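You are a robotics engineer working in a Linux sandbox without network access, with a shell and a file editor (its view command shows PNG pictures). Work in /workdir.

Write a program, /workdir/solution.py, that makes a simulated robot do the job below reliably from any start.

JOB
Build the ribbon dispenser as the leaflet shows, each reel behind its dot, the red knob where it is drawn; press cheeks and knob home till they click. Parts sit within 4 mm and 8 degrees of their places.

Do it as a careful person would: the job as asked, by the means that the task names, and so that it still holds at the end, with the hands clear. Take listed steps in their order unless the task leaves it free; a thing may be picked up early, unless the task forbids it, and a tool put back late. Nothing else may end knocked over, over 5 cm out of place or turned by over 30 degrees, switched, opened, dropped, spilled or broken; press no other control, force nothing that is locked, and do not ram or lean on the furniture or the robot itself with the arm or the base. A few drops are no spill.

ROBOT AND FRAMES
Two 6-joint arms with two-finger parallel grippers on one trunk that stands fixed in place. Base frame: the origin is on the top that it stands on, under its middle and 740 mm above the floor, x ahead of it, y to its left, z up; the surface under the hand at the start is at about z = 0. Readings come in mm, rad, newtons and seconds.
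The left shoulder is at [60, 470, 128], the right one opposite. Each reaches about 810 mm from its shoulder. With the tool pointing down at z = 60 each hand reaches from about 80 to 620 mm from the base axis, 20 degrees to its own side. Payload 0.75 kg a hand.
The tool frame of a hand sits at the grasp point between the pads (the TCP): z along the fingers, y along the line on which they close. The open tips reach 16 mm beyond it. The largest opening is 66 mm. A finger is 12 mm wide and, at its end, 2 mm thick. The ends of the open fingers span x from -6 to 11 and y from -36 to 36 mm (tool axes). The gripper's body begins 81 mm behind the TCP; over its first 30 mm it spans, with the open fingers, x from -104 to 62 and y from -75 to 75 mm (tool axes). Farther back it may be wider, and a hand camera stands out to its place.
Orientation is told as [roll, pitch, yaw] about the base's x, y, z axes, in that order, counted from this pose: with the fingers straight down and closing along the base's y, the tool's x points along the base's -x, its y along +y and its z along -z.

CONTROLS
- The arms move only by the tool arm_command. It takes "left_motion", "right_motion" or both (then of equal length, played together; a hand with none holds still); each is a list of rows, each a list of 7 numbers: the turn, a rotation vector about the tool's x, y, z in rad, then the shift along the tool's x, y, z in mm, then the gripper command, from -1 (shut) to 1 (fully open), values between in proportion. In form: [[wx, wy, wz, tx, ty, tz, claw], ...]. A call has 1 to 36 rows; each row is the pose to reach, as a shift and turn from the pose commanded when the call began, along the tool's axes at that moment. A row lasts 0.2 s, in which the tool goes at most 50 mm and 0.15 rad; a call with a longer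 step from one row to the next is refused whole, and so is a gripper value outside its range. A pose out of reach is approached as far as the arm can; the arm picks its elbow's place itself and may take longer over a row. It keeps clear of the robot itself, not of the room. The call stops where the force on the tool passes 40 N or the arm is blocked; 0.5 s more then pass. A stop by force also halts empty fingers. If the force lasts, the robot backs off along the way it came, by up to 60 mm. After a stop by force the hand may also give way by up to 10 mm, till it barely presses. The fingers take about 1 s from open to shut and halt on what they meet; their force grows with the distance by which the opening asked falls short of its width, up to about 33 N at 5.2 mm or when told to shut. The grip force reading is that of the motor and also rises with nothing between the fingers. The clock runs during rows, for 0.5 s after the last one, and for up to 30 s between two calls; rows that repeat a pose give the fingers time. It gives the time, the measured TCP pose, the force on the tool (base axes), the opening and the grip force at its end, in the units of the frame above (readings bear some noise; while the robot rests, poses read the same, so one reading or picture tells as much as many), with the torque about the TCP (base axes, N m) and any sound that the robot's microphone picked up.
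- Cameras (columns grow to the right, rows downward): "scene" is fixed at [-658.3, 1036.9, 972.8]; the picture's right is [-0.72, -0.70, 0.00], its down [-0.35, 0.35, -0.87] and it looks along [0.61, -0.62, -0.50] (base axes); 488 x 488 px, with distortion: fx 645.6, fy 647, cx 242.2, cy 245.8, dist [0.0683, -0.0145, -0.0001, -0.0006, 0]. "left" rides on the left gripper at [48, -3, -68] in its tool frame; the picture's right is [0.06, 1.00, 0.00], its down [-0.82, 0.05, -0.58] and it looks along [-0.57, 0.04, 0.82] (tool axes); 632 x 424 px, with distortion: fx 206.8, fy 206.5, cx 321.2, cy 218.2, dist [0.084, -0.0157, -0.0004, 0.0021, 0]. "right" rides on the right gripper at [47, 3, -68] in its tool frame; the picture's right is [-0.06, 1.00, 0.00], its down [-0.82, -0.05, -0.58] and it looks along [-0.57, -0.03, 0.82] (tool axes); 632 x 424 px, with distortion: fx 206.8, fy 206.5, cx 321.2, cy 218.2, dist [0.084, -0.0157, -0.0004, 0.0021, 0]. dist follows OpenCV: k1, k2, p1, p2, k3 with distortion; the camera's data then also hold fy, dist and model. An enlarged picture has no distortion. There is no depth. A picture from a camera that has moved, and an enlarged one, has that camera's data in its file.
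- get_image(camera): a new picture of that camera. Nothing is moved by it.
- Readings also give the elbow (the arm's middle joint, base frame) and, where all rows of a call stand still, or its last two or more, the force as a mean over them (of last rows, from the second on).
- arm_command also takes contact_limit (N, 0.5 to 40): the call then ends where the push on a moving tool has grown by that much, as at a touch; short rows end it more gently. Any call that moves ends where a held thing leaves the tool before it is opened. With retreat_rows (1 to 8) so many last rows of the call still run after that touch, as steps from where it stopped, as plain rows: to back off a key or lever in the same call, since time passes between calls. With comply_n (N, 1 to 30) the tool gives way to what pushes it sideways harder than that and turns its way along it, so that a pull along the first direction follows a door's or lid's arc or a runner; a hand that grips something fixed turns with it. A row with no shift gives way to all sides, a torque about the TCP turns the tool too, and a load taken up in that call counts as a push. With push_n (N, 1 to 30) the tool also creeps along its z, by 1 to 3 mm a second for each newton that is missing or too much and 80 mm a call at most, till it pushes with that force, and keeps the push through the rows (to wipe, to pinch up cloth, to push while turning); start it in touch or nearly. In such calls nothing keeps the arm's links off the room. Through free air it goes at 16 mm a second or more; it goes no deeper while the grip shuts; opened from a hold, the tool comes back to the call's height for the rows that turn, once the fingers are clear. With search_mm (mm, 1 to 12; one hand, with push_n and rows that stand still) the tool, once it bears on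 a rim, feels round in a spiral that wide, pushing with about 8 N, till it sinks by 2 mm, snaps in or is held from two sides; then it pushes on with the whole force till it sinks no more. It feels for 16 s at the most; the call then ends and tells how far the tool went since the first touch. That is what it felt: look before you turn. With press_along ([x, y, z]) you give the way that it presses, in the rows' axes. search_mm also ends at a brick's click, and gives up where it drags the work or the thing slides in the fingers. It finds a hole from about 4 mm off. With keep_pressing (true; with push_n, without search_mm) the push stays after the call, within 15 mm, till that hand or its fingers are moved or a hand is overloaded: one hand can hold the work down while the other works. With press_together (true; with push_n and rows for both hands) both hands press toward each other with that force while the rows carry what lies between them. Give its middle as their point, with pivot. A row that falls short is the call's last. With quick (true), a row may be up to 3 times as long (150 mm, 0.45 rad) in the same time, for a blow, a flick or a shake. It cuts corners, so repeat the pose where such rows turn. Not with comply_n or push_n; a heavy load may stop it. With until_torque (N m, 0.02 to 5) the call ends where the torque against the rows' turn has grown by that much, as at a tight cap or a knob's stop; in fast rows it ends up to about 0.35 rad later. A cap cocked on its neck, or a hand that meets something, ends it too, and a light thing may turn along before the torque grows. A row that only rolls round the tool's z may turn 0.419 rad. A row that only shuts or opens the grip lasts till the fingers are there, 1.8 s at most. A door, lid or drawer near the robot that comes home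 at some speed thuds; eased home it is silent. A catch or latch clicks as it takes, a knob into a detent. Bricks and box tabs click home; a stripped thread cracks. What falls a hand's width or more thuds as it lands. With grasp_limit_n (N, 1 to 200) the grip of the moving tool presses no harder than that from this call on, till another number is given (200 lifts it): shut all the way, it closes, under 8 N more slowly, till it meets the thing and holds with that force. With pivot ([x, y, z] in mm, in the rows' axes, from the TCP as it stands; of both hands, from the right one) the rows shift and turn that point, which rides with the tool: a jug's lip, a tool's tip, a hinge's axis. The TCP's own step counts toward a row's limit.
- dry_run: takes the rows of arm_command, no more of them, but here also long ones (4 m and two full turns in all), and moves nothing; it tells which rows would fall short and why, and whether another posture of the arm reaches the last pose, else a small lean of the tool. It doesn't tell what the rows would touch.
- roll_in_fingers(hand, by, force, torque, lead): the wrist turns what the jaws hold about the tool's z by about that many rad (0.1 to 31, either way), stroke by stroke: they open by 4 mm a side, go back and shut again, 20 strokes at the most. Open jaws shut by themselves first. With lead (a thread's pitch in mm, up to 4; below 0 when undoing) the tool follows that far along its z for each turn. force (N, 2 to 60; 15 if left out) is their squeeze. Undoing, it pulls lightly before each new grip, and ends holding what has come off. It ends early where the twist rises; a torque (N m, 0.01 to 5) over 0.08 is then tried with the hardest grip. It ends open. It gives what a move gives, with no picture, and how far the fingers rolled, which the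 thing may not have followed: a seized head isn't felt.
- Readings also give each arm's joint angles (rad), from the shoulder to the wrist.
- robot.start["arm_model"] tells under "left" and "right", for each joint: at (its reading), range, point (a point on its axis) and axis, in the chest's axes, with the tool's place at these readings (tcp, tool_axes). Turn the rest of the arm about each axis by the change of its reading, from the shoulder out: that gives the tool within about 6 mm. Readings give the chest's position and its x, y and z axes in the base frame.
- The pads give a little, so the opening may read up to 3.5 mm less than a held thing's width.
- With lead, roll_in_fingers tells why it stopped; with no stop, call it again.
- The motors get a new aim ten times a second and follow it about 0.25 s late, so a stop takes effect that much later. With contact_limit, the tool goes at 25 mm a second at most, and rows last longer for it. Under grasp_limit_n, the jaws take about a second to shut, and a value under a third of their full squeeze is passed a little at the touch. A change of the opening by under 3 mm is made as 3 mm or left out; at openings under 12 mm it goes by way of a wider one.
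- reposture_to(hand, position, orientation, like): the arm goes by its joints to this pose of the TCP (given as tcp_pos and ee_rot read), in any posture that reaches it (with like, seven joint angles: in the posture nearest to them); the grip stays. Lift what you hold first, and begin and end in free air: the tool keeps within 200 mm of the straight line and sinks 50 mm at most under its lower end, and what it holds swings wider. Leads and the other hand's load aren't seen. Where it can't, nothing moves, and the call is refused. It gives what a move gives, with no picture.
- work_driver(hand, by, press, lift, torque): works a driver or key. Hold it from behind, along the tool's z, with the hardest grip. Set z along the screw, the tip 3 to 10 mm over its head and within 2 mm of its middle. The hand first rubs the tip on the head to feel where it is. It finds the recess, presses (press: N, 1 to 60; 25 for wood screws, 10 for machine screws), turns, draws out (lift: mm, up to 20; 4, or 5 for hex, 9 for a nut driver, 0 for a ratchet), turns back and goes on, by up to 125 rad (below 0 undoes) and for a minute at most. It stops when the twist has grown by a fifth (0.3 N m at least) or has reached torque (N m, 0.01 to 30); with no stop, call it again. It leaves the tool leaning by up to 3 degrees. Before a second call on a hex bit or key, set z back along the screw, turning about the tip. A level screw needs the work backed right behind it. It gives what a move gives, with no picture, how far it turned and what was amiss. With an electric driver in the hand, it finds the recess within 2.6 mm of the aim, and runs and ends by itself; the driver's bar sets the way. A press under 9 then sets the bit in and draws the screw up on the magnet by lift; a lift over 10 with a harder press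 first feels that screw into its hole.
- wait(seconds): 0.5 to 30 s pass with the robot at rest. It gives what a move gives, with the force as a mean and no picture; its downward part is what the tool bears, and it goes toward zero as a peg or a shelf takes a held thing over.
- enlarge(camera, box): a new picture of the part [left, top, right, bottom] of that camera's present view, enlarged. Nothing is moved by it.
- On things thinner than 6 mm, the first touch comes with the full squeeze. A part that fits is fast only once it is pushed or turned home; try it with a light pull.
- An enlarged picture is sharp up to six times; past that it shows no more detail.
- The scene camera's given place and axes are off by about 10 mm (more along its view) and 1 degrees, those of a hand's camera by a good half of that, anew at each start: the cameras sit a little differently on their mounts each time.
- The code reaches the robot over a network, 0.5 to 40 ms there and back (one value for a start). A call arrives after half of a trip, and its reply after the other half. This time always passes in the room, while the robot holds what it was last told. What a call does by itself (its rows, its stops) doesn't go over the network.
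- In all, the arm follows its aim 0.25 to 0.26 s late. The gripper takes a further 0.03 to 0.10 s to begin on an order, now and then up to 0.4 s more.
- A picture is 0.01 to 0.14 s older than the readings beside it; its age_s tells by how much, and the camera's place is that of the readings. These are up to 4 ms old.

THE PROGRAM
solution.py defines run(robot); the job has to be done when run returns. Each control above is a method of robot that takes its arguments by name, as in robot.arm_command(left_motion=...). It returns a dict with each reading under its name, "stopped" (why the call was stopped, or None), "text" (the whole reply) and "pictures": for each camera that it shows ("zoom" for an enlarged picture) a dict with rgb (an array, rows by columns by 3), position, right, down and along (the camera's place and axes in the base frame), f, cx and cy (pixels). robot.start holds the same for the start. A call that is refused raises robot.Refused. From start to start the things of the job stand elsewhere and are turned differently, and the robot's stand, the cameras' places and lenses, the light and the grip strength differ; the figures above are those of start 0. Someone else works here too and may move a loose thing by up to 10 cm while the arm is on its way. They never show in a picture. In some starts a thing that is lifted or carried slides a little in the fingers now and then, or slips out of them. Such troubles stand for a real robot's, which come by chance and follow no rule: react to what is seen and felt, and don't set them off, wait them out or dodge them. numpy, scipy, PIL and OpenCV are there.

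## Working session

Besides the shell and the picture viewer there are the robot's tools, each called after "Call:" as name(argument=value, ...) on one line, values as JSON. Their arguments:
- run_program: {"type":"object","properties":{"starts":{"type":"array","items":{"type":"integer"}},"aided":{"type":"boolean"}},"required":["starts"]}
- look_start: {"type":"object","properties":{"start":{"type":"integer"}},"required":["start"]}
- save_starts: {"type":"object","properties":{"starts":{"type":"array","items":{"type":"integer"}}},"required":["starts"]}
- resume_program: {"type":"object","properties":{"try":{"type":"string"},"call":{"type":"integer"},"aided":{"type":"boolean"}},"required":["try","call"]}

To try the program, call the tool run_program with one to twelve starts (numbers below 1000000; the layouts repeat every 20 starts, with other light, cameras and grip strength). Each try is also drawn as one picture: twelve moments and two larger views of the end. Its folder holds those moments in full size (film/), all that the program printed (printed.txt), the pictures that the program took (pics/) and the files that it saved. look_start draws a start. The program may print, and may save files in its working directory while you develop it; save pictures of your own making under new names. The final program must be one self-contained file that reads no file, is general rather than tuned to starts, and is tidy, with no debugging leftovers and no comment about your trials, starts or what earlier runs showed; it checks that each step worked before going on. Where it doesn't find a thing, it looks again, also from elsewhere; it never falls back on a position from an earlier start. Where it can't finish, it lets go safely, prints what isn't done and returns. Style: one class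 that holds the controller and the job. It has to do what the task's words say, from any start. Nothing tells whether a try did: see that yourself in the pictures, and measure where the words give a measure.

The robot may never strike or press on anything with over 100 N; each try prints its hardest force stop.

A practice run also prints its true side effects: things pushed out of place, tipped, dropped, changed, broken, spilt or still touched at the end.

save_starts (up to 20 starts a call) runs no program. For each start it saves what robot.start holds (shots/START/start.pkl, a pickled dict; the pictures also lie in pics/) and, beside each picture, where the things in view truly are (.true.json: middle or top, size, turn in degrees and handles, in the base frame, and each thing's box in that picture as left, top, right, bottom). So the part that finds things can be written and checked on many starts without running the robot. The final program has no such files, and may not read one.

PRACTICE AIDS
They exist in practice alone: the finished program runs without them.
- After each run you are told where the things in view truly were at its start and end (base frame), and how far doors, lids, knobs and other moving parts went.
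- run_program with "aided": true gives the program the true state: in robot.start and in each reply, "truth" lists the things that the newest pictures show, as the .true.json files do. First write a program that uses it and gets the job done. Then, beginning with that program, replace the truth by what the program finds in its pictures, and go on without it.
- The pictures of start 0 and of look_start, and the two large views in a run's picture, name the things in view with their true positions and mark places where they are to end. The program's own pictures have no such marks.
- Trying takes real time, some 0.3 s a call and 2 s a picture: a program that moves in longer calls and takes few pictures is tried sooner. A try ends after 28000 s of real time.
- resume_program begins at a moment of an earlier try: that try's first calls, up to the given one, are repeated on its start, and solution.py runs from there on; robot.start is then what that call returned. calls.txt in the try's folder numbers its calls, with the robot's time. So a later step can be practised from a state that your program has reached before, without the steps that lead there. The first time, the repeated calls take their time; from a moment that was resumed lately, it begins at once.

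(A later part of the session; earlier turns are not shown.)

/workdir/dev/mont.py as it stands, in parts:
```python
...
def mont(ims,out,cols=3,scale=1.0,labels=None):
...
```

```bash
cd /workdir/dev; sed -n '421,$p' job.py
```

```text
    def fit_reel(self, part):
        arm, seat = self.fetch(part, 50 * EZ)
        self.bring(arm, shifted(seat, 14 * EZ), 1.5)
        self.base_touched()
        self.creep(arm, self.holding(arm, shifted(seat, 10 * EZ)))
        self.move(arm, self.holding(arm, shifted(seat, -1.5 * EZ)), step=4)
        log('after', tw(seat, self.held_at(arm)), arm.force)
        if self.held_at(arm)[2, 3] - seat[2, 3] > 4.5:
            for spiral in (3, 4, 5):
                self.retreat(arm, 20 * EZ)
                self.bring(arm, shifted(seat, 10 * EZ))
                if self.feel_in(arm, seat, spiral):
                    break
            else:
                raise Setback('the %s does not go into its pocket' % part.name)
        self.let_go(arm)
        part.placed = True
        self.confirm(arm, part)

    # ------------------------------------------------------------ rod and knob

    def stand_by(self, arm, above=False):
        """Puts a hand where its camera looks between the reels at the purple end, from the side or from above."""
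        y, z = (-16, 108) if above else (72, 55)
        ways = [self.base @ frame((x, side * y, z), tool_axes(side * -90 * DEG, lean * DEG))
                for side in (-1, 1) for x in (55, 80) for lean in (0, 12)]
        arm.opening = OPEN
        self.travel(arm, min(ways, key=lambda T: self.strain(arm, T) + 0.5 * (1 + T[2, 2])))

    def watch(self, arm, out, before=None):
        """Looks at the purple end from a hand that stands by, with the rod so far out. Gives the base's pose, the
        way across the rod that this view can tell, and how far the tip is seen off the hole that way."""
        guess, fresh = (before.base, 0) if before else (self.base, 1)
        view = self.look(arm, apply(guess, [(x, y, z) for x in (-10, 125) for y, z in ((-48, 20), (14, 62))]), 0)
        view.lab *= np.clip(40 / np.median(view.lab[..., 0]), 1, 3)
        base = body(BASE, np.eye(4), np.array([0.4 * fresh, 0.4 * fresh, 1.5]) * DEG, (4, 4, 1.5 * fresh), body(None, guess))
        things = [base] + [body(part.form, part.seat, parent=base) for part in self.cheeks[1:] + self.reels[2:]]
        search(view, things, base, grid(None, None, None, (18, 1), (4, 1), None), view.fingers, 1.0)
        fit([view], things, view.fingers, (1.5, 0.7, 0.35))
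        base = body(BASE, world(base))
        across, off = unit(np.cross(apply(inv(base.T), eye_of(view)) - PINK_HOLE, EX)), 0.0
        if 21 < out < 40:
            pivot = body(None, frame(PINK_HOLE), (0, 1.5 * DEG, 1.5 * DEG), 0, base)
            rod = body(ROD, shifted(self.rod.seat, -out * EX - PINK_HOLE), 0, (2, 0, 0), pivot)
            cheek = body(CHEEK, self.cheeks[1].seat, 0, 1.0, base)
            others = view.fingers + [base] + [body(REEL, reel.seat, parent=base) for reel in self.reels]
            swings = np.arange(-14, 14.1, 0.5)[:, None] * np.r_[np.cross(EX, across) / (2 * SLOT_X), 0, 0, 0]
            search(view, [rod], pivot, swings, others + [cheek], 0.7)
            fit([view], [rod, cheek], others, (0.7, 0.35))
            if rod.match > 0.7:
                off = across @ (2 * SLOT_X * pivot.T[:3, 0] - (cheek.T - cheek.prior)[:3, 3])
            log('tip', round(out), round(rod.match, 2), rod.seen, across * off)
        return Record(base=base.T, across=across, off=off)

    def threaded(self, T):
        """Whether a rod at T is in or at the hole of the pink cheek."""
        hole = apply(inv(T) @ self.base, PINK_HOLE)
        return np.hypot(*hole[:2]) < 16 and 0 < hole[2] < ROD_LENGTH + 10

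    def fit_rod(self, part):
        if not any(arm.held for arm in self.arms):
            self.survey([part])
        if part.T is not None and self.threaded(part.T):
            plan = self.route(part)
            self.take(part, plan, 0)
            arm, seat = plan.arm, inv(self.base) @ plan.end.T
            self.stand_by(self.other(arm))
        else:
            arm, seat = self.fetch(part, -(ROD_LENGTH + 22) * EX + 15 * EZ)
            self.stand_by(self.other(arm))
            self.bring(arm, shifted(seat, -(ROD_LENGTH + 16) * EX))
        self.thread(arm, seat)
        self.let_go(arm, 20)
        part.placed = True
        self.confirm(arm, part)

    def thread(self, arm, seat):
        """Feeds the rod in step by step, while the other hand watches the base and the tip. Where the tip
        catches, it is drawn back and aimed anew."""
        helper, (entry, tip) = self.other(arm), np.zeros((2, 3))
        asides = [turn(EX * way * DEG) @ (size * EZ) for size in (2.0, 4.0) for way in (0, 120, 240, 180, 300, 60)]

        def aim():
            line_up = frame(PINK_HOLE + entry + 0.6 * EZ, turn(np.cross(EX, tip) / (2 * SLOT_X)))
            return self.holding(arm, line_up @ shifted(seat, -out * EX - PINK_HOLE))

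        out, lag = (seat - self.held_at(arm))[0, 3], 0.0
        seen = self.watch(helper, out)
        self.base_touched()
        while out > 0:
            stride = 4 if 20 < out < 36 else 8 if 12 < out < 52 or out > ROD_LENGTH - 4 else 16
            out = max(0, out - (2.5 if lag > 3 else 1 if abs(seen.off) > 2 and out < 33 else stride))
            went = self.creep(arm, aim())
            log('rod', round(out), tw(shifted(seat, -out * EX), self.held_at(arm)), arm.force)
            before, seen = seen, self.watch(helper, out + lag, seen)
            moved = inv(before.base) @ seen.base
            self.base = self.base @ flat(*moved[:2, 3], 0, heading(moved[:3, 0]))
            self.check_held(arm)
            lag = (seat - self.held_at(arm))[0, 3] - out
            if out + lag > 12 and (lag > 6 or not went):
                log('JAM', lag, tw(np.eye(4), moved))
                if not asides:
                    raise Setback('the rod does not go through')
                out, lag, aside = out + lag + 8, 0.0, asides.pop(0)
                self.creep(arm, aim())
                if out > ROD_LENGTH - 20:
                    entry = aside
                else:
                    seen, miss = self.sight_tip(helper, out)
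                    tip = np.clip(tip - miss if np.linalg.norm(miss) > 1.5 else tip + aside, -10, 10)
                self.settle(arm, aim(), 1.0, 4)
            elif lag < 3:
                tip = np.clip(tip - 0.6 * seen.off * seen.across, -10, 10)

    def sight_tip(self, arm, out):
        """Looks at the rod's tip from above and from the side. Returns the last look and the tip's miss."""
        looks = []
        for above in (True, False):
            self.stand_by(arm, above)
            looks.append(self.watch(arm, out))
        ways, offs = np.array([look.across for look in looks]), [look.off for look in looks]
        return looks[-1], np.linalg.solve(ways.T @ ways + 0.03 * np.eye(3), ways.T @ offs)

    def backing(self, side):
        """The tool's pose, in the base's frame, with the back of its shut fingers flat against the knob
        (side 1) or the head of the rod (side -1)."""
        x = SLOT_X + 6 + KNOB_LENGTH if side > 0 else -SLOT_X - 5 - HEAD_LENGTH
        axes = tool_axes(np.pi * (side > 0), -20 * DEG)
        return frame(np.array([x, MIDLINE, SLOT_FLOOR + HOLE_HEIGHT - 10]) - axes @ [-1.2, 0, 16], axes)

    def hover_at_end(self, arm, side):
        """Brings a hand over an end of the rod, and checks the part there."""
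        arm.opening = OPEN
        self.travel(arm, self.base @ shifted(self.backing(side), [20 * side, 0, 40]))
        self.confirm(arm, self.knob if side > 0 else self.rod)
        arm.opening = 0

    def touch_end(self, arm, side):
        """Lays the shut fingers against an end of the rod."""
        T = self.base @ shifted(self.backing(side), 9 * side * EX)
        self.move(arm, T)
        self.settle(arm, T)
        self.move(arm, self.base @ shifted(self.backing(side), 2 * (side > 0) * EX), step=3)

    def ease_off(self, *arms):
        self.lean(*[(arm, self.hand(arm), np.zeros(3)) for arm in arms])

    def fit_knob(self, part):
        arm, seat = self.fetch(part, 35 * EX + 15 * EZ)
        helper, clicks = self.other(arm), self.clicks
        self.hover_at_end(helper, -1)
        asides = ((-0.5, 1), (-0.5, 3), (-0.5, -1), (1.5, 1), (-2.5, 1))
        if not any(self.slide_knob(arm, shifted(seat, (0, y, z))) for y, z in asides):
            raise Setback('the knob does not go onto the rod')
        part.placed, part.unclicked = True, self.clicks == clicks
        self.let_go(arm, 16)
        self.back_off(helper)
        if not part.unclicked:
            self.inspect()

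    def slide_knob(self, arm, seat):
        """Slides the knob onto the rod, against the other hand and no harder than the grip can bear.
        Returns whether it is on."""
        helper, clicks, way = self.other(arm), self.clicks, self.base[:3, 0]
        self.bring(arm, shifted(seat, 19 * EX), 0.8)
        self.touch_end(helper, -1)
        self.base_touched()
        for out in (14, 10):
            self.creep(arm, self.holding(arm, shifted(seat, out * EX)))
        for force in (2, 6, 10):
            went = self.lean((arm, self.holding(arm, shifted(seat, max(3.0, out - 3.5) * EX)), -force * way),
                             (helper, self.base @ self.backing(-1), force * way))
            log('knob', force, tw(seat, self.held_at(arm)), arm.force, tw(self.backing(-1), inv(self.base) @ self.hand(helper)), helper.force)
            out, *aside = (self.held_at(arm) - seat)[:3, 3]
            gap = out - (inv(self.base) @ self.hand(helper) - self.backing(-1))[0, 3]
            if self.clicks > clicks or not went or np.hypot(*aside) > 7:
                break
        self.ease_off(arm, helper)
        self.move(helper, shifted(self.hand(helper), -10 * way))
        if self.clicks > clicks or gap < 7.5 and np.hypot(*aside) < 4:
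            return True
        self.move(arm, shifted(self.hand(arm), (22 - (self.held_at(arm) - seat)[0, 3]) * way), step=8)
        return False

    def press_knob(self, part):
        """Presses knob and rod together between the backs of both hands' fingers."""
        ends = min([list(zip(self.arms, sides)) for sides in ((-1, 1), (1, -1))],
                   key=lambda ends: sum(self.strain(arm, self.base @ self.backing(side)) for arm, side in ends))
        for step in (self.hover_at_end, self.touch_end):
            for arm, side in sorted(ends, key=lambda end: end[1]):
                step(arm, side)
        clicks, way = self.clicks, self.base[:3, 0]
        self.base_touched()
        for force in range(4, 42, 4):
            went = self.lean(*[(arm, self.base @ self.backing(side), -side * force * way) for arm, side in ends])
            misses = np.array([(inv(self.base) @ self.hand(arm) - self.backing(side))[:3, 3] for arm, side in ends])
            gap = sum(side * miss[0] for (_, side), miss in zip(ends, misses))
            log('squeeze', force, round(gap, 1), misses[0], misses[1], self.left.force, self.right.force)
            pressed = min(abs(arm.force @ way) for arm in self.arms)
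            part.unclicked = self.clicks == clicks and not (pressed > 30 and gap < 6.5)
            if not part.unclicked or not went or np.abs(misses).max() > 8:
                break
        self.ease_off(*self.arms)
        for arm, side in ends:
            self.move(arm, shifted(self.hand(arm), 12 * side * way), shifted(self.hand(arm), 20 * side * way + 70 * EZ))
            arm.opening = OPEN
        if part.unclicked:
            raise Setback('the knob has not clicked')
        self.inspect()

    # ------------------------------------------------------------ the whole job

    def choose_station(self):
        """Picks the place to build in, between the rack and the board, and marks what the hands keep off."""
        self.survey(self.reels, 4)
        found = [reel.T[1, 3] for reel in self.reels if reel.T is not None]
        if not found:
            raise Setback('no reel is to be seen')
        rack = np.clip(np.median(found), -300, -130)
        self.station = flat(240, 0.6 * rack + 84, 0, -90 * DEG)
        self.limits = [body(Record(solids=[solid]), np.eye(4)) for solid in
                       (block(350, 520, -500, 500, -9, 26), block(190, 520, rack + 595, 900, -9, 118))]

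    def get_clear(self, arm):
        """Takes a hand away from the work, with what it still holds."""
        if arm.held and not self.gripping(arm):
            arm.held.part.near, arm.held = self.hand(arm)[:3, 3], None
        if arm.held and arm.held.part is self.rod and self.threaded(self.hand(arm) @ arm.held.T):
            for out in np.arange((self.rod.seat - self.held_at(arm))[0, 3] + 20, ROD_LENGTH + 40, 20):
                seat = frame(self.rod.seat[:3, 3], axes_with_z(EX, self.held_at(arm)[:3, 0]))
                self.creep(arm, self.holding(arm, shifted(seat, -out * EX)))
        if self.hand(arm)[2, 3] < 100:
            if arm.held:
                self.retreat(arm, 50 * EZ)
            else:
                self.open_to(arm, min(arm.width + 12, OPEN))
                self.back_off(arm)
        if not arm.held and arm.opening < OPEN:
            self.open_to(arm, OPEN)

    def recover(self):
        """Gets both hands clear after a setback, and finds out how things stand."""
        for arm in self.arms:
            self.get_clear(arm)
        for part in self.parts:
            if part.T is not None:
                part.near, part.T = part.T[:3, 3], None
        if self.base is not None:
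            self.base_touched()
            self.find_base()
        for arm in self.arms:
            if arm.held:
                arm.held.setbacks += 1
                if arm.held.setbacks > 1:
                    self.put_aside(arm)
        if self.station is not None:
            self.inspect()

    def undone(self):
        return [part for part in self.parts if part.unclicked or not part.placed]

    def next_step(self):
        """Does the next thing that the job needs."""
        if self.station is None:
            self.get_ready()
            self.choose_station()
        if self.off_station() > (40 if self.cheeks[0].placed else 20):
            for arm in self.arms:
                self.put_aside(arm)
            self.shift_base()
        for arm in self.arms:
            if self.views_of_base(arm) < 6:
                self.learn_arm(arm)
        part = self.undone()[0]
        for arm in self.arms:
            if arm.held and arm.held.part is not part:
                self.put_aside(arm)
        if part.form is CHEEK:
            self.press_cheek(part) if part.placed else self.fit_cheek(part)
        elif part.form is REEL:
            self.fit_reel(part)
        elif part.form is ROD:
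            self.fit_rod(part)
        else:
            self.press_knob(part) if part.placed else self.fit_knob(part)

    def build(self):
        """Does the job step by step. After a setback it gets clear, looks how things stand and goes on."""
        setbacks, shaken = 0, False
        for _ in range(60):
            try:
                if shaken:
                    self.recover()
                shaken = False
                if not self.undone() or setbacks > MOST_SETBACKS:
                    break
                self.next_step()
            except (Setback, self.robot.Refused, np.linalg.LinAlgError) as setback:
                print('Setback: %s.' % setback)
                log('SETBACK', setback)
                setbacks, shaken = setbacks + 1, True
                if setbacks > MOST_SETBACKS + 2:
                    break
        self.finish()

    def finish(self):
        """Puts down what the hands still hold, takes them clear and tells what is not done."""
        for step in (self.get_clear, self.put_aside, self.park):
            for arm in self.arms:
                try:
                    step(arm)
                except (Setback, self.robot.Refused) as setback:
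                    print('Setback: %s.' % setback)
        missing = [part.name + (' (not clicked home)' if part.placed else '') for part in self.undone()]
        print('Not done: %s.' % ', '.join(missing) if missing else 'The ribbon dispenser is built.')
```

```bash
cd /workdir/runs/045_start121; ls; cat printed.txt | head -40; wc -l calls.txt; grep -n -i "stop" calls.txt | head -20 | cut -c1-260
```

```text
calls.txt
film
film.png
pics
printed.txt
solution.py
Setback: the pink reel is not seen on its seat.
Setback: the pink reel does not go into its pocket.
Setback: the base could not be put in its place.
Setback: the base could not be put in its place.
Setback: the base could not be put in its place.
Setback: the base could not be put in its place.
Setback: the base could not be put in its place.
Setback: the base could not be put in its place.
Setback: the base could not be put in its place.
Setback: the base could not be put in its place.
Setback: the base could not be put in its place.
Setback: the base could not be put in its place.
Setback: the base could not be put in its place.
Not done: pink cheek (not clicked home), purple cheek (not clicked home), pink reel, yellow reel, teal reel, purple reel, rod, knob.
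2279 calls.txt
```

```bash
cd /workdir/dev; cat find.py
```

```text
from shapes import *
from kin import *
#<<
# ---------------------------------------------------------------- finding things by colour

LEAFLET_X = 520.0                                         # the work area ends here, ahead of the robot

# Hue from, hue to (degrees), least chroma, least and most lightness.
TINTS = {'pink': (347, 390, 14, 40, 100), 'yellow': (70, 112, 36, 45, 100), 'teal': (170, 245, 8, 22, 100),
         'purple': (280, 347, 14, 12, 100), 'red': (5, 41, 36, 12, 75), 'beech': (64, 100, 14, 38, 100),
         'bright beech': (64, 114, 14, 38, 100), 'brown': (30, 66, 10, 5, 68), 'wood': (30, 120, 10, 0, 100)}


def tinted(lab, name):
    low, high, chroma, dark, light = TINTS[name]
    hue = (np.degrees(np.arctan2(lab[..., 2], lab[..., 1])) - low) % 360
    return ((hue < high - low) & (np.hypot(lab[..., 1], lab[..., 2]) > chroma)
            & (lab[..., 0] > dark) & (lab[..., 0] <= light))


def patches(view, mask, z, least, most):
    """The middles, at height z, of the mask's patches that show between least and most mm^2."""
    stats, middles = cv2.connectedComponentsWithStats(mask.astype(np.uint8))[2:]
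    places = at_height(view, middles[1:], z)
    reach = (places - eye_of(view)) @ world(view.camera)[:3, 2]
    area = stats[1:, cv2.CC_STAT_AREA] * (reach / view.f[0]) ** 2
    keep = (area > least) & (area < most) & (stats[1:, cv2.CC_STAT_AREA] > 5) & (np.hypot(*places[:, :2].T) < 750)
    return places[keep][np.argsort(-area[keep])]


def base_guesses(view):
    """Poses of the base that put its dots on coloured spots of the picture, the best first."""
    spots = [patches(view, tinted(view.lab, name), DECK, 35, 450) for name in COLOURS]
    guesses = []
    for i, j in ((0, 3), (0, 2), (1, 3), (0, 1), (1, 2), (2, 3)):
        for a in spots[i]:
            for b in spots[j]:
                pitch = (b - a) / (j - i)
                if not 31 < np.linalg.norm(pitch) < 54:
                    continue
                hits = sum(np.any(np.linalg.norm(spots[k] - a - (k - i) * pitch, axis=1) < 7) for k in range(4))
                T = flat(0, 0, 0, heading(pitch))
                T = shifted(T, (a + b) / 2 - apply(T, (DOTS[i] + DOTS[j]) / 2))
                middle, eye = (a + b) / 2, eye_of(view)
                T = shifted(T, (middle - eye) * (42 / np.linalg.norm(pitch) - 1))
                if all(np.linalg.norm(T[:3, 3] - other[:3, 3]) > 25 for _, other in guesses):
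                    guesses.append((hits, T))
    return [T for _, T in sorted(guesses, key=lambda guess: -guess[0])]


def fit_base(view, guess, others, slack):
    """The base near a guess, where the camera may be turned by slack (rad) from where it is thought."""
    best = None
    leans = (0.0,) if slack < 2 * DEG else (0.0, -slack, slack)
    for lean in leans:
        base = body(BASE, guess, slack + np.array([0, 0, 3 * DEG]), (15, 15, 1 + 250 * slack))
        base.T = guess @ frame(DOTS[0]) @ frame(axes=turn(EX * lean)) @ frame(-DOTS[0])
        fit([view], [base], others, (4, 2.5, 1.5, 0.7, 0.35))
        if best is None or base.match > best.match:
            best = base
        if best.match > 0.85:
            break
    return best


def track_base(view, guess, others):
    """The base near where it was, for a camera whose place is well known."""
    base = body(BASE, guess, np.array([0.6, 0.6, 3]) * DEG, (6, 6, 2))
    search(view, [base], base, grid(None, None, (3 * DEG, 0.75 * DEG), (9, 1), (9, 1), None), others, 1.0)
    fit([view], [base], others, (1.2, 0.7, 0.35))
    return base


def silhouette(view, thing):
    """Which pixels a thing covers."""
    uv = project(view, apply(world(thing), thing.form.edges[:, :3]))
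    mask = np.zeros(view.lab.shape[:2], np.uint8)
    cv2.fillConvexPoly(mask, cv2.convexHull(np.clip(uv, -2000, 2000).round().astype(np.int32)), 1)
    return mask > 0


def tint_share(view, thing, tint, others):
    """The share of the thing's visible middle that has its tint."""
    points = thing.form.edges[:, :3]
    core = thing.form.middle + (points - thing.form.middle) * (0.8 if thing.form is not ROD else [0.5, 0.5, 0.95])
    if thing.form is ROD:
        core = np.vstack([core, np.linspace(0, ROD_LENGTH - 5, 60)[:, None] * EZ])
    core = apply(world(thing), core)
    uv = project(view, core)
    keep = inside(view, uv) & ~hidden(core, eye_of(view), others)
    return float(tinted(colours_at(view.lab, uv[keep]), tint).mean()) if keep.sum() > 8 else 0.0


def stances(form):
    """The ways in which a part may rest on a level top: its pose at the origin, and the turns to try."""
    lying, half = turn(EY * 90 * DEG), np.arange(0, 180, 15) * DEG
    whole = np.r_[half, half + np.pi]
    if form is CHEEK:
        return [(frame(), half), (frame((-30, 0, 5), lying), whole)]
    if form is REEL:
        return [(frame(REEL_RADIUS * EZ, lying), half), (frame(11 * EZ), [0.0])]
    if form is ROD:
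        return [(frame(11 * EZ, turn(EY * 91.5 * DEG)), whole)]
    return [(frame(), [0.0]), (frame((-KNOB_LENGTH / 2, 0, 12), lying), whole[::2]),
            (frame(KNOB_LENGTH * EZ, turn(EX * np.pi)), [0.0]), (frame(5 * EZ, turn(EY * 25 * DEG)), whole[::2])]


def hulls(mask, least):
    """The convex hulls of a mask's patches of more than so many pixels."""
    out = np.zeros(mask.shape, np.uint8)
    for contour in cv2.findContours(mask.astype(np.uint8), cv2.RETR_EXTERNAL, cv2.CHAIN_APPROX_SIMPLE)[0]:
        if cv2.contourArea(contour) > least:
            cv2.fillConvexPoly(out, cv2.convexHull(contour), 1)
    return out > 0


def opened(mask, size):
    size = int(size) | 1
    return cv2.morphologyEx(mask.astype(np.uint8), cv2.MORPH_OPEN, np.ones((size, size), np.uint8)) > 0


def pale_wood(view, where):
    """The paler and yellower of the two kinds of wood in a part of the picture, whatever its colour cast."""
    warm = tinted(view.lab, 'wood') & where
    tone = view.lab[..., 0] + np.degrees(np.arctan2(view.lab[..., 2], view.lab[..., 1]))
    cut = cv2.threshold(np.r_[tone[warm], 100].astype(np.uint8)[None], 0, 1, cv2.THRESH_OTSU)[0]
    return warm & (tone > cut)


def in_work_area(place):
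    return 40 < place[0] < LEAFLET_X and abs(place[1]) < 520


def seeds(view, part, known, base, on_base):
    """Places where a part may be, by its colour, leaving out things that are known. A cheek has the base's
    own colour, so after it has left the hand near the base, places along the base come first."""
    light, per_mm = view.lab[..., 0], view.f[0] / eye_of(view)[2]
    coarse = np.stack(np.meshgrid(*[np.arange(4, n, 8) for n in view.size]), -1)
    near = cv2.resize(at_height(view, coarse, 0)[..., 0].clip(-1e3, 1e3), view.lab.shape[1::-1]) < LEAFLET_X
    mask = tinted(view.lab, part.tint)
    for thing in known + [body(BASE, base)] * (part.form is CHEEK or not on_base):
        mask &= ~silhouette(view, thing)
    masks, wood = [mask], tinted(view.lab, 'beech') & near
    if part.form is CHEEK and mask.any():
        grounds = pale_wood(view, near & ~silhouette(view, body(BASE, base))), near & (view.lab[..., 1] < -6)
        masks = [mask & ~ground & hulls(opened(ground, 5 * per_mm), (70 * per_mm) ** 2) for ground in grounds]
        masks.append(mask & (light < np.median(light[mask]) - 8))
    elif part.tint == 'yellow' and wood.any():
        tone = np.hypot(view.lab[..., 1], view.lab[..., 2]) + np.degrees(np.arctan2(view.lab[..., 2], view.lab[..., 1]))
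        masks = [mask & (tone > np.median(tone[wood]) + more) for more in (30, 18, 8)] + [mask]
    least, most = (120, 1300) if part.form is KNOB else (260 if on_base else 150, 6000)
    height = 36 if part.form is REEL else part.form.middle[2] + 6
    places = []
    for mask in masks:
        for place in patches(view, opened(mask, 4 * per_mm), height, least, most):
            if in_work_area(place) and all(np.linalg.norm(place - other) > 20 for other in places):
                places.append(place)
    along = apply(base, [(x, MIDLINE, RAIL_TOP + 5) for x in range(-105, 106, 35)])
    gaps = np.linalg.norm((along - part.near)[:, :2], axis=1)
    first = [along[i] for i in np.argsort(gaps)[:4] if part.form is CHEEK and part.taken and gaps[i] < 130]
    return [place for place in first + places[:5] if inside(view, project(view, place[None]))[0]]


def refine(views, part, T, others, turn_sd=3 * DEG, shift_sd=4.0, blurs=(2, 1.2, 0.7, 0.35), parent=None):
    """Fits a part near a pose. Its 'merit' tells how well the edges agree, from 0 to 1; its 'likeness'
    counts the colour too. A rod that is not in the hand has to show its head."""
    thing = body(part.form, T, turn_sd, shift_sd, parent)
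    if part.form is CHEEK and parent is None and T[2, 2] > 0.9:
        others = others + [body(HOLDER, np.eye(4), parent=thing)]
    groups = fit(views, [thing], others, blurs)
    thing.merit = thing.match * thing.seen / (thing.seen + 4)
    if part.form is ROD and parent is not views[0].hand and groups:
        head = misfit(groups[0], blurs[-1])[2][groups[0].local[:, 2] < 1]
        thing.merit = min(thing.merit, np.sum(head > 0.5) / (len(head) + 2))
    share = tint_share(views[0], thing, part.tint, others)
    mistaken = part.form is REEL and any(tint_share(views[0], thing, tint, others) > share for tint in COLOURS)
    thing.likeness = 0.0 if mistaken else thing.merit * min(1.0, 0.3 + 1.4 * share)
    return thing


def locate(view, part, seed, others, askew=False):
    """The best fit of a part near the line of sight through a point: resting in any way on the table or
    a low top, or else askew or on something higher."""
    tries, pixel = [], project(view, seed)
    shifts = grid(None, None, None, (20, 2), (20, 2), None)
    rests = [(0.0, np.eye(3)), (8.0, np.eye(3))]
    if askew:
        rests = [(20.0, np.eye(3)), (28.0, np.eye(3))]
        rests += [(top, turn(turn(EZ * way) @ EX * lean * DEG)) for top, lean in ((10.0, 18), (22.0, 18), (18.0, 38))
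                  for way in np.arange(0, 360, 45) * DEG]
    for index, (stance, yaws) in enumerate(stances(part.form)):
        middle = apply(stance, part.form.middle)
        for top, lean in rests if index == 1 or part.form is REEL else rests[:2]:
            x, y, z = at_height(view, pixel, top + middle[2])
            for yaw in yaws:
                thing = body(part.form, frame((x, y, z), lean @ turn(EZ * yaw)) @ frame(-middle) @ stance)
                tries.append((search(view, [thing], thing, shifts, others, 2.5), thing.T))
    tries.sort(key=lambda t: -t[0])
    spread = (10 * DEG, 10.0, (3, 2, 1.2, 0.7, 0.35)) if askew else (np.array([3, 3, 8]) * DEG, (6, 6, 3))
    return max([refine([view], part, T, others, *spread) for _, T in tries[:12 if askew else 6]],
               key=lambda thing: thing.likeness)


def wood_patches(view):
    """The outlines on the table of the patches of light wood that are long enough for the rod."""
    found = []
    for tint in ('beech', 'bright beech'):
        mask = opened(tinted(view.lab, tint), 3).astype(np.uint8)
        for contour in cv2.findContours(mask, cv2.RETR_EXTERNAL, cv2.CHAIN_APPROX_SIMPLE)[0]:
            rim = at_height(view, contour[:, 0], 8.0)
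            (x, y), sides, angle = cv2.minAreaRect(rim[:, :2].astype(np.float32))
            new = all(np.hypot(*(patch.T[:2, 3] - (x, y))) > 25 for patch in found)
            if new and 120 < max(sides) < 450 and np.hypot(x, y) < 700 and x < LEAFLET_X:
                found.append(Record(rim=rim, width=min(sides), T=flat(x, y, 0, (angle + 90 * (sides[1] > sides[0])) * DEG)))
    return found


def locate_rod(view, part, patch, others):
    """Fits of the rod on or along a patch of light wood, the best first. The long edges give its direction,
    and the head tells it from its shadow."""
    tries = []
    twists = grid(None, None, (6 * DEG, 1.5 * DEG), (40, 5), (min(patch.width / 2 + 6, 75), 2.5), None)
    for end in (0, np.pi):
        for z, dip in ((27.0, 0.0), (8.0, 1.5 * DEG), (16.0, 1.5 * DEG)):
            pivot = body(None, np.eye(4), parent=body(None, patch.T @ flat(0, 0, z, end)))
            thing = body(ROD, frame(axes=turn(EY * (90 * DEG + dip))) @ frame(-ROD.middle), parent=pivot)
            search(view, [thing], pivot, twists, others, 3.0)
            head = body(ROD_HEAD, np.eye(4), parent=body(None, world(thing)))
            search(view, [head], head, grid(None, None, None, None, (20, 1), (45, 1.5)), others, 1.0)
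            thing = body(ROD, np.eye(4), parent=body(None, world(head)))
            search(view, [thing], thing, grid((3 * DEG, 0.3 * DEG), None, None, None, (1, 1), None), others, 1.0)
            tries.append(refine([view], part, world(thing), others, 1.5 * DEG, 3.0))
    return sorted(tries, key=lambda thing: -thing.likeness)


def locate_threaded_rod(view, seat, others):
    """The best fit of the rod part way through the cheeks, its head sagging."""
    tries = []
    for out in range(10, 215, 20):
        for sag in (0, 2, 4, 7):
            line_up = body(None, frame(seat[:3, 3], axes_with_z(seat[:3, 2] + EZ * sag * DEG)))
            thing = body(ROD, frame(-out * EZ), parent=line_up)
            score = search(view, [thing], thing, grid(None, None, None, (3, 1), (3, 1), (10, 1)), others)
            tries.append((score, world(thing)))
    return body(ROD, max(tries, key=lambda t: t[0])[1])
```

```bash
cd /workdir/runs/045_start121; sed -n 205,460p calls.txt | cut -c1-170; ls pics | sed -n 1,5p; ls pics | wc -l
```

```text
205 388.6 s enlarge
206 390.2 s arm_command
207 391.5 s arm_command
208 392.9 s arm_command
209 394.2 s arm_command
210 395.5 s arm_command
211 413.5 s arm_command
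212 413.5 s enlarge
213 413.6 s enlarge
214 414.9 s arm_command
215 417.2 s arm_command
216 417.3 s enlarge
217 417.5 s enlarge
218 418.9 s arm_command
219 418.9 s enlarge
220 419.9 s reposture_to
221 425.8 s arm_command
222 431.0 s arm_command
223 431.0 s enlarge
224 431.2 s enlarge
225 436.5 s arm_command
226 441.8 s arm_command
227 441.9 s enlarge
228 442.1 s enlarge
229 447.5 s arm_command
230 452.0 s arm_command
231 452.0 s enlarge
232 452.2 s enlarge
233 456.8 s arm_command
234 464.2 s arm_command
235 464.2 s enlarge
236 464.4 s enlarge
237 471.9 s arm_command
238 479.0 s arm_command
239 479.1 s enlarge
240 479.3 s enlarge
241 486.5 s arm_command
242 491.6 s arm_command
243 491.7 s enlarge
244 491.9 s enlarge
245 497.1 s arm_command
246 501.1 s arm_command
247 501.1 s get_image
248 501.2 s enlarge
249 507.3 s enlarge
250 512.4 s arm_command
251 517.3 s arm_command
252 517.3 s enlarge
253 519.1 s arm_command
254 520.5 s arm_command
255 521.8 s arm_command
256 523.1 s arm_command
257 523.2 s enlarge
258 525.8 s arm_command
259 527.1 s arm_command
260 528.4 s arm_command
261 530.4 s arm_command
262 530.4 s enlarge
263 535.5 s arm_command
264 535.5 s enlarge
265 535.7 s enlarge
266 537.7 s arm_command
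267 537.7 s enlarge
268 537.8 s enlarge
269 539.8 s arm_command
270 541.5 s arm_command
271 543.0 s arm_command
272 544.5 s arm_command
273 545.9 s arm_command
274 547.2 s arm_command
275 548.8 s arm_command
276 551.1 s arm_command
277 552.4 s arm_command
278 553.2 s reposture_to
279 554.7 s arm_command
280 554.8 s enlarge
281 555.4 s enlarge
282 558.0 s arm_command
283 559.3 s arm_command
284 560.8 s arm_command
285 562.2 s arm_command
286 563.5 s arm_command
287 564.8 s arm_command
288 574.8 s arm_command
289 574.8 s enlarge
290 574.9 s enlarge
291 576.5 s arm_command
292 577.3 s reposture_to
293 579.2 s arm_command
294 579.2 s enlarge
295 579.8 s enlarge
296 581.9 s arm_command
297 583.4 s arm_command
298 584.8 s arm_command
299 586.1 s arm_command
300 587.5 s arm_command
301 588.8 s arm_command
302 605.5 s arm_command
303 605.5 s enlarge
304 606.2 s enlarge
305 607.8 s arm_command
306 608.6 s reposture_to
307 611.1 s arm_command
308 611.1 s enlarge
309 611.2 s enlarge
310 613.1 s arm_command
311 613.8 s reposture_to
312 615.1 s arm_command
313 615.9 s reposture_to
314 617.3 s arm_command
315 618.1 s reposture_to
316 619.6 s arm_command
317 620.4 s reposture_to
318 622.9 s arm_command
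319 625.4 s arm_command
320 643.0 s arm_command
321 643.0 s enlarge
322 643.0 s enlarge
323 645.4 s arm_command
324 645.5 s enlarge
325 646.5 s reposture_to
326 652.1 s arm_command
327 657.4 s arm_command
328 657.5 s enlarge
329 657.8 s enlarge
330 665.5 s arm_command
331 665.5 s enlarge
332 667.7 s arm_command
333 669.8 s arm_command
334 671.8 s arm_command
335 673.5 s arm_command
336 675.4 s arm_command
337 676.6 s arm_command
338 678.5 s arm_command
339 678.5 s enlarge
340 684.4 s arm_command
341 688.4 s arm_command
342 688.4 s enlarge
343 690.9 s arm_command
344 693.1 s arm_command
345 695.0 s arm_command
346 695.0 s enlarge
347 697.4 s arm_command
348 699.6 s arm_command
349 701.5 s arm_command
350 701.5 s enlarge
351 703.5 s arm_command
352 705.6 s arm_command
353 707.5 s arm_command
354 709.5 s arm_command
355 711.4 s arm_command
356 713.1 s arm_command
357 714.9 s arm_command
358 716.2 s arm_command
359 718.0 s arm_command
360 718.0 s get_image
361 719.0 s reposture_to
362 722.0 s arm_command
363 723.1 s arm_command
364 725.2 s arm_command
365 725.3 s enlarge
366 728.4 s arm_command
367 728.4 s enlarge
368 731.0 s arm_command
369 733.1 s arm_command
370 735.0 s arm_command
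371 735.0 s enlarge
372 737.4 s arm_command
373 739.5 s arm_command
374 741.5 s arm_command
375 741.5 s enlarge
376 743.4 s arm_command
377 745.4 s arm_command
378 747.3 s arm_command
379 749.2 s arm_command
380 751.2 s arm_command
381 752.9 s arm_command
382 754.6 s arm_command
383 755.8 s arm_command
384 757.5 s arm_command
385 757.5 s get_image
386 758.5 s reposture_to
387 761.5 s arm_command
388 762.6 s arm_command
389 764.7 s arm_command
390 764.8 s enlarge
391 767.9 s arm_command
392 768.0 s enlarge
393 770.6 s arm_command
394 772.7 s arm_command
395 774.8 s arm_command
396 774.9 s enlarge
397 777.3 s arm_command
398 779.4 s arm_command
399 781.4 s arm_command
400 781.4 s enlarge
401 783.4 s arm_command
402 785.5 s arm_command
403 787.7 s arm_command
404 789.6 s arm_command
405 791.6 s arm_command
406 793.5 s arm_command
407 795.2 s arm_command
408 796.9 s arm_command
409 798.7 s arm_command
410 798.7 s get_image
411 799.7 s reposture_to
412 802.6 s arm_command
413 803.8 s arm_command
414 805.9 s arm_command
415 805.9 s enlarge
416 809.1 s arm_command
417 809.1 s enlarge
418 811.5 s arm_command
419 813.7 s arm_command
420 815.6 s arm_command
421 815.6 s enlarge
422 818.0 s arm_command
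423 820.3 s arm_command
424 822.2 s arm_command
425 822.2 s enlarge
426 824.2 s arm_command
427 826.4 s arm_command
428 828.3 s arm_command
429 830.3 s arm_command
430 832.2 s arm_command
431 834.0 s arm_command
432 835.8 s arm_command
433 836.9 s arm_command
434 838.7 s arm_command
435 838.7 s get_image
436 839.8 s reposture_to
437 842.7 s arm_command
438 843.9 s arm_command
439 846.0 s arm_command
440 846.0 s enlarge
441 849.2 s arm_command
442 849.2 s enlarge
443 851.7 s arm_command
444 853.8 s arm_command
445 855.8 s arm_command
446 855.8 s enlarge
447 858.2 s arm_command
448 860.3 s arm_command
449 862.5 s arm_command
450 862.5 s enlarge
451 864.5 s arm_command
452 866.7 s arm_command
453 868.6 s arm_command
454 870.5 s arm_command
455 872.5 s arm_command
456 874.2 s arm_command
457 876.0 s arm_command
458 877.1 s arm_command
459 878.9 s arm_command
460 878.9 s get_image
000_left.json
000_left.png
000_right.json
000_right.png
000_scene.json
1060
```

```bash
cd /workdir/dev; cat sheet.py; cat devtail.py; cat e15.py; cat e5.py; cat mk.sh; cat grips.py
```

```text
import sys,glob
from mont import mont
from PIL import Image
d='/workdir/runs/'+sys.argv[1]; ims=[]
for n in sys.argv[2].split(','):
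    if n[0]=='v':
        import pickle; ims.append(Image.fromarray(pickle.load(open(f'{d}/v{int(n[1:]):04d}.pkl','rb'))['rgb']))
    else: ims.append(Image.open(sorted(glob.glob(f'{d}/f{int(n):04d}_*.jpg'))[-1]).crop((0,0,632,424)))
mont(ims,'/workdir/pics/m.png',int(sys.argv[3]) if len(sys.argv)>3 else 3,float(sys.argv[4]) if len(sys.argv)>4 else 1)
#<<
import pickle as _pk, time as _time, os as _os, sys as _sys, copy as _copy, traceback as _tb
np.set_printoptions(precision=2,suppress=True,linewidth=220)
_OUT=open('out.txt','w'); _N=[0,0]; _TRUTH=[None]; _J=[None]
def log(*a): print(f'[{_N[0]}]',*a,file=_OUT,flush=True)
def tw(A,B): return twist_between(A,B)*[57.3,57.3,57.3,1,1,1]
def ps(T): return f'({T[0,3]:.1f},{T[1,3]:.1f},{T[2,3]:.1f}) z{np.round(T[:3,2],3)} yaw {heading(T[:3,0])/DEG:.1f}'
class _Rob:
    def __init__(s,r): s.r=r; s.start=r.start; s.Refused=r.Refused
    def __getattr__(s,n):
        f=getattr(s.r,n)
        def g(**k):
            _N[0]+=1
            if _N[0]>900: raise RuntimeError('too long')
            rep=f(**k)
            if rep.get('truth'): _TRUTH[0]=rep['truth']
            ex=[l for l in rep['text'].split('\n') if l.strip() and 'joints allow' not in l and not l.startswith(('time_s','left_','right_','chest','stops so far'))]
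            if n not in('enlarge','get_image') and (ex or rep['stopped']): log('   >>',n,{a:b for a,b in k.items() if 'motion' not in a},rep['stopped'],' | '.join(ex)[:500])
            return rep
        return g
_fit=fit
def _draw(view,groups,blur):
    im=view.rgb.copy()
    for e in groups:
        if e.view is not view: continue
        pts,gap,tr,sd=misfit(e,blur); uv=project(view,pts)
        for (u,v),t in zip(uv,tr): cv2.circle(im,(int(u*8),int(v*8)),8,(0,255,255) if t>.5 else (255,0,255),-1,cv2.LINE_AA,3)
    return im
def _name(f):
    for n in('BASE','CHEEK','REEL','KNOB','ROD','FINGER_OUTLINE','BOARD'):
        if globals().get(n) is f: return n
    return '?'
def fit(views,things,others=(),blurs=(3.0,1.5,0.7,0.35)):
    g=_fit(views,things,others,blurs); _N[1]+=1
    s=' '.join(f'{_name(t.form)} {t.match:.2f}/{t.seen}' for t in things); who=_sys._getframe(1).f_code.co_name
    if len(blurs)>1 or blurs[0]<1:
        im=np.hstack([_draw(v,g,blurs[-1]) for v in views]); cv2.putText(im,f'{_N[0]} {who} {s}',(4,14),0,.45,(0,255,255),1)
        cv2.imwrite(f'f{_N[0]:04d}_{_N[1]:04d}.jpg',im[...,::-1]); log('   fit',_N[1],who,s)
    return g
_look=Dispenser.look
def _lk(self,arm,*a,**k):
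    v=_look(self,arm,*a,**k)
    _pk.dump(dict(rgb=v.rgb,f=v.f,centre=v.centre,dist=v.dist,hand=v.hand.T,lens=arm.lens,width=arm.width,arm=arm.name,q=v.q,truth=_TRUTH[0],base=self.base,held=[(a.held.part.name,self.hand(a)@a.held.T) for a in self.arms if a.held],placed=[p.name for p in self.parts if p.placed],who=_sys._getframe(1).f_code.co_name),open(f'v{_N[0]:04d}.pkl','wb'))
    return v
Dispenser.look=_lk
def _trace(name,show=None):
    f=getattr(Dispenser,name)
    def g(self,*a,**k):
        lab=' '.join(getattr(x,'name','') for x in a if isinstance(x,Record))
        if show is None: log('>',name,lab)
        try: r=f(self,*a,**k)
        except Setback as e: log('  !!',name,lab,e); raise
        if show: log('<',name,lab,show(self,r,*a))
        return r
    setattr(Dispenser,name,g)
def truth(name): return [t for t in (_TRUTH[0] or []) if name in t['name']]
_trace('sight_base',lambda s,r,arm,*a:f'{r} '+(ps(s.base)+f' rest {len(s.rests)} misfit {s.sightings[-1].misfit:.1f} off {arm.errors[:6]/DEG}' if r else ''))
_trace('locate_lens',lambda s,r,arm:f'{r} {tw(arm.mount,arm.lens)}')
_trace('settle',lambda s,r,arm,T,*a:f'{r:.2f} {tw(T,s.hand(arm))}')
_trace('open_to',lambda s,r,arm,*a:f'{a} -> {arm.width} grip {s.reply[arm.name+"_grip_force"]}')
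for _n in('shift_base','grip_base','slide_base','find_base','learn_arm'): _trace(_n)

_play=Dispenser.play; _PL=open('play.pkl','wb')
def _pl(self,*courses,**k):
    pre=[(a.q.copy(),a.bias.copy(),a.opening) for a,_ in courses]
    r=_play(self,*courses,**k)
    for (a,c),p in zip(courses,pre):
        _pk.dump(dict(n=_N[0],arm=a.name,q0=p[0],bias=p[1],course=np.array(c),q=a.q.copy(),goal=getattr(a,'goal',None),force=a.force,moment=np.array(self.reply[a.name+'_moment']),Jn=forward(a.chain,a.q)[1],stopped=self.reply['stopped'],k=k,hand=self.hand(a),J=forward(a.true,a.q)[1],held=bool(a.held),who=_sys._getframe(2).f_code.co_name),_PL); _PL.flush()
    return r
Dispenser.play=_pl

_SH={n:globals()[n] for n in('BASE','CHEEK','REEL','KNOB','ROD','FINGER','FINGER_OUTLINE','HOLDER','ROD_HEAD')}
class _P(_pk.Pickler):
    def persistent_id(s,o):
        for n,f in _SH.items():
            if o is f: return n
class _U(_pk.Unpickler):
    def persistent_load(s,n): return _SH[n]
_ns=Dispenser.next_step
def _next(self):
    _P(open(f'state{_N[0]:04d}.pk','wb')).dump({k:v for k,v in vars(self).items() if k!='robot'}); log('STATE',[p.name for p in self.undone()][:1])
    return _ns(self)
Dispenser.next_step=_next
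def resumed(robot,path):
    j=Dispenser.__new__(Dispenser); j.__dict__.update(_U(open(path,'rb')).load()); j.robot=_Rob(robot); [vars(p).setdefault('brush',0.0) for p in j.parts]; _N[0]=int(path[-7:-3]); return j
#<<
def run(robot):
    j=resumed(robot,'/workdir/runs/042_start105/state0377.pk'); j.note(robot.start)
    for a in j.arms: a.adrift=True; a.aim=read_pose(robot.start,a.name); a.opening=OPEN
    j.knob.taken=True; j.knob.near=np.array([315,-40,12.])
    try: j.recover(); j.build()
    except Exception: log(_tb.format_exc()); print('FAILED')
#<<
for _n in('take','fetch','survey','spot','fit_cheek','fit_reel','fit_rod','fit_knob','let_go','bring','set_down','route','recover','put_aside'): _trace(_n)
_trace('resight',lambda s,r,arm,p:ps(p.T))
def run(robot):
    j=Dispenser(_Rob(robot))
    try: j.build()
    except Exception: log(_tb.format_exc()); print('FAILED')
#!/bin/bash
# mk.sh [statefile] : dev build
cd /workdir/dev
if [ -n "$1" ]; then sed "s#j=Dispenser(_Rob(robot))#j=resumed(robot,'/workdir/runs/$1')#" e5.py > e5r.py; python3 build.py geom kin fit shapes find grips ctl job devtail e5r $2
else python3 build.py geom kin fit shapes find grips ctl job devtail e5; fi
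python3 -m pyflakes ../solution.py 2>/dev/null | grep -v 'imported but\|redefinition' | head; python3 -c "import ast;ast.parse(open('../solution.py').read())"
from find import *
#<<
# ---------------------------------------------------------------- ways to hold the parts

PAD_X = 3.0


def grip(point, closing, approach, width, cost=0.0, depth=16.0):
    """A hold, in the part's frame, with the fingertips so deep past a point."""
    axes = np.column_stack([np.cross(closing, approach), closing, approach])
    return Record(T=frame(point - axes @ [PAD_X, 0, 16 - depth], axes), width=width, cost=cost)


def slant(straight, aside, degrees):
    return straight * np.cos(degrees * DEG) + aside * np.sin(degrees * DEG)


def grips(form):
    if form is CHEEK:
        return ([grip(33 * EZ, EY, slant(-EZ, EX, p), 50, 1.5 * (p < 0), 12) for p in (-12, 0, 12, 25, 40)]
                + [grip(38 * EZ, EX, slant(-EZ, EY, p), 10, 3) for p in range(-40, 41, 20)]
                + [grip(31 * EZ, EY, slant(-EZ, EX, p), 50, 2, 0) for p in (35, 45, 55)]
                + [grip(25 * EZ, EY, slant(-EZ, EX, p), 50, 2, 3) for p in (-90, 90)])
    if form is REEL:
        return ([grip(19 * EX, EZ, -EX, 22)]
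                + [grip(6 * EZ, EY, slant(-EZ, EX, p), 56, 2, 12) for p in (-55, -45, -35, 0, 35, 45, 55)])
    if form is ROD:
        return [grip(-HEAD_LENGTH / 2 * EZ, -EY, slant(-EX, EZ, p), 22, abs(p - 20) / 20 + (depth < 12), depth)
                for p in (10, 20, 30) for depth in (12, 7)]
    return ([grip(12 * EZ, EY, slant(-EZ, EX, p), 24, 0, 8 - abs(p) / 40)
             for p in (-135, -125, -90, -65, -45, -35, -15, 0, 15, 35, 45, 65, 90, 125, 135)]
            + [grip(KNOB_LENGTH / 2 * EZ, side * EZ, -EX, KNOB_LENGTH, 3, 7) for side in (-1, 1)])


def base_grips(loaded):
    """Holds of the base across its rails; they may slant while its pockets are empty."""
    return [grip(np.array([x, MIDLINE, DECK + 1 + abs(p) / 12]), side * EY, slant(-EZ, EX, p), 53.8,
                 abs(x) / 12 + abs(p) / 12, 0)
            for x in (0, -42, 42) for side in (-1, 1) for p in ((0,) if loaded else (0, -22, 22))]


def likenesses(form):
    """The turns that leave a part looking as it did."""
    spins = [frame(axes=turn(EZ * a * DEG)) for a in range(0, 360, 180 if form is CHEEK else 10)]
    return spins + [S @ frame(axes=turn(EX * np.pi)) for S in spins] * (form is REEL)


def finger_points(opening):
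    """Points on the outside of both fingers, in tool axes."""
    points = []
    for back in (0, 6, 12, 20, 28, 38, 50, 64, 80):
        for x in np.linspace(-1.5 - 0.35 * back, 9 + 0.21 * back, 3):
            points += [(x, side * (opening / 2 + y), 16 - back) for side in (-1, 1) for y in (0, 2 + 0.42 * back)]
    return np.array(points)


def clearance(points, things):
    """How far the nearest of some points is from the things."""
    least = np.inf
    for thing in things:
        local = apply(inv(world(thing)), points)
        for planes in thing.form.solids:
            least = min(least, (local @ planes[:, :3].T + planes[:, 3]).max(axis=1).min())
    return least
```

```bash
cd /workdir/dev; cat mont.py; cat > pm.py <<'E'
import sys,glob
from mont import mont
from PIL import Image, ImageDraw
d='/workdir/runs/'+sys.argv[1]+'/pics'; ims=[]
for n in sys.argv[2].split(','):
    n,_,cam=n.partition(':')
    fs=[f for f in sorted(glob.glob(f'{d}/{int(n):03d}_*.png')) if cam in f]
    for f in fs[:1]:
        im=Image.open(f).convert('RGB').resize((632,424)); ImageDraw.Draw(im).text((4,4),f.split('/')[-1],fill=(0,255,255)); ims.append(im)
mont(ims,'/workdir/pics/m.png',int(sys.argv[3]) if len(sys.argv)>3 else 3,float(sys.argv[4]) if len(sys.argv)>4 else 1)
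E
ls ../runs/045_start121/pics/*.png | xargs -n1 basename | sort -n | awk -F_ '$1>=215 && $1<=470' | tr '\n' ' '
```

```text
import sys, pickle
from PIL import Image, ImageDraw
import numpy as np
def mont(ims,out,cols=3,scale=1.0,labels=None):
    ims=[Image.fromarray(i) if isinstance(i,np.ndarray) else i for i in ims]
    if scale!=1: ims=[i.resize((int(i.width*scale),int(i.height*scale)),Image.LANCZOS) for i in ims]
    w=max(i.width for i in ims); h=max(i.height for i in ims)
    W=Image.new('RGB',(w*min(cols,len(ims)),h*((len(ims)+cols-1)//cols)))
    for k,i in enumerate(ims):
        W.paste(i,((k%cols)*w,(k//cols)*h))
        if labels: ImageDraw.Draw(W).text(((k%cols)*w+3,(k//cols)*h+3),str(labels[k]),fill=(0,255,255))
    W.save(out)
if __name__=='__main__':
    L=pickle.load(open(sys.argv[1]+'/log.pkl','rb'))
    idx=eval(sys.argv[2]) if len(sys.argv)>2 else range(len(L))
    mont([L[i]['pic']['rgb'] for i in idx],'/workdir/pics/m.png',int(sys.argv[3]) if len(sys.argv)>3 else 3,float(sys.argv[4]) if len(sys.argv)>4 else 1,[f"{i} {L[i]['tag']}" for i in idx])
219_zoom.png 221_zoom.png 222_zoom.png 225_zoom.png 226_zoom.png 237_zoom.png 238_zoom.png 246_zoom.png 247_zoom.png 251_zoom.png 252_zoom.png 254_zoom.png 258_zoom.png 259_zoom.png 263_zoom.png 264_zoom.png 267_zoom.png 268_zoom.png 271_zoom.png 272_zoom.png 276_zoom.png 277_zoom.png 280_zoom.png 281_zoom.png 285_left.png 286_zoom.png 287_zoom.png 290_zoom.png 295_zoom.png 301_zoom.png 303_zoom.png 304_zoom.png 306_zoom.png 307_zoom.png 320_zoom.png 321_zoom.png 329_zoom.png 330_zoom.png 334_zoom.png 335_zoom.png 344_zoom.png 345_zoom.png 349_zoom.png 350_zoom.png 363_zoom.png 364_zoom.png 366_zoom.png 371_zoom.png 372_zoom.png 374_zoom.png 382_zoom.png 386_zoom.png 390_zoom.png 394_zoom.png 404_right.png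 410_zoom.png 412_zoom.png 416_zoom.png 420_zoom.png 430_right.png 436_zoom.png 438_zoom.png 442_zoom.png 446_zoom.png 456_right.png 462_zoom.png 464_zoom.png 468_zoom.png 
```

```bash
cd /workdir/dev; python3 pm.py 045_start121 226,238,247,252,254,259,268,281,285,286,287,295 3 0.9
```

```text
(no output)
```

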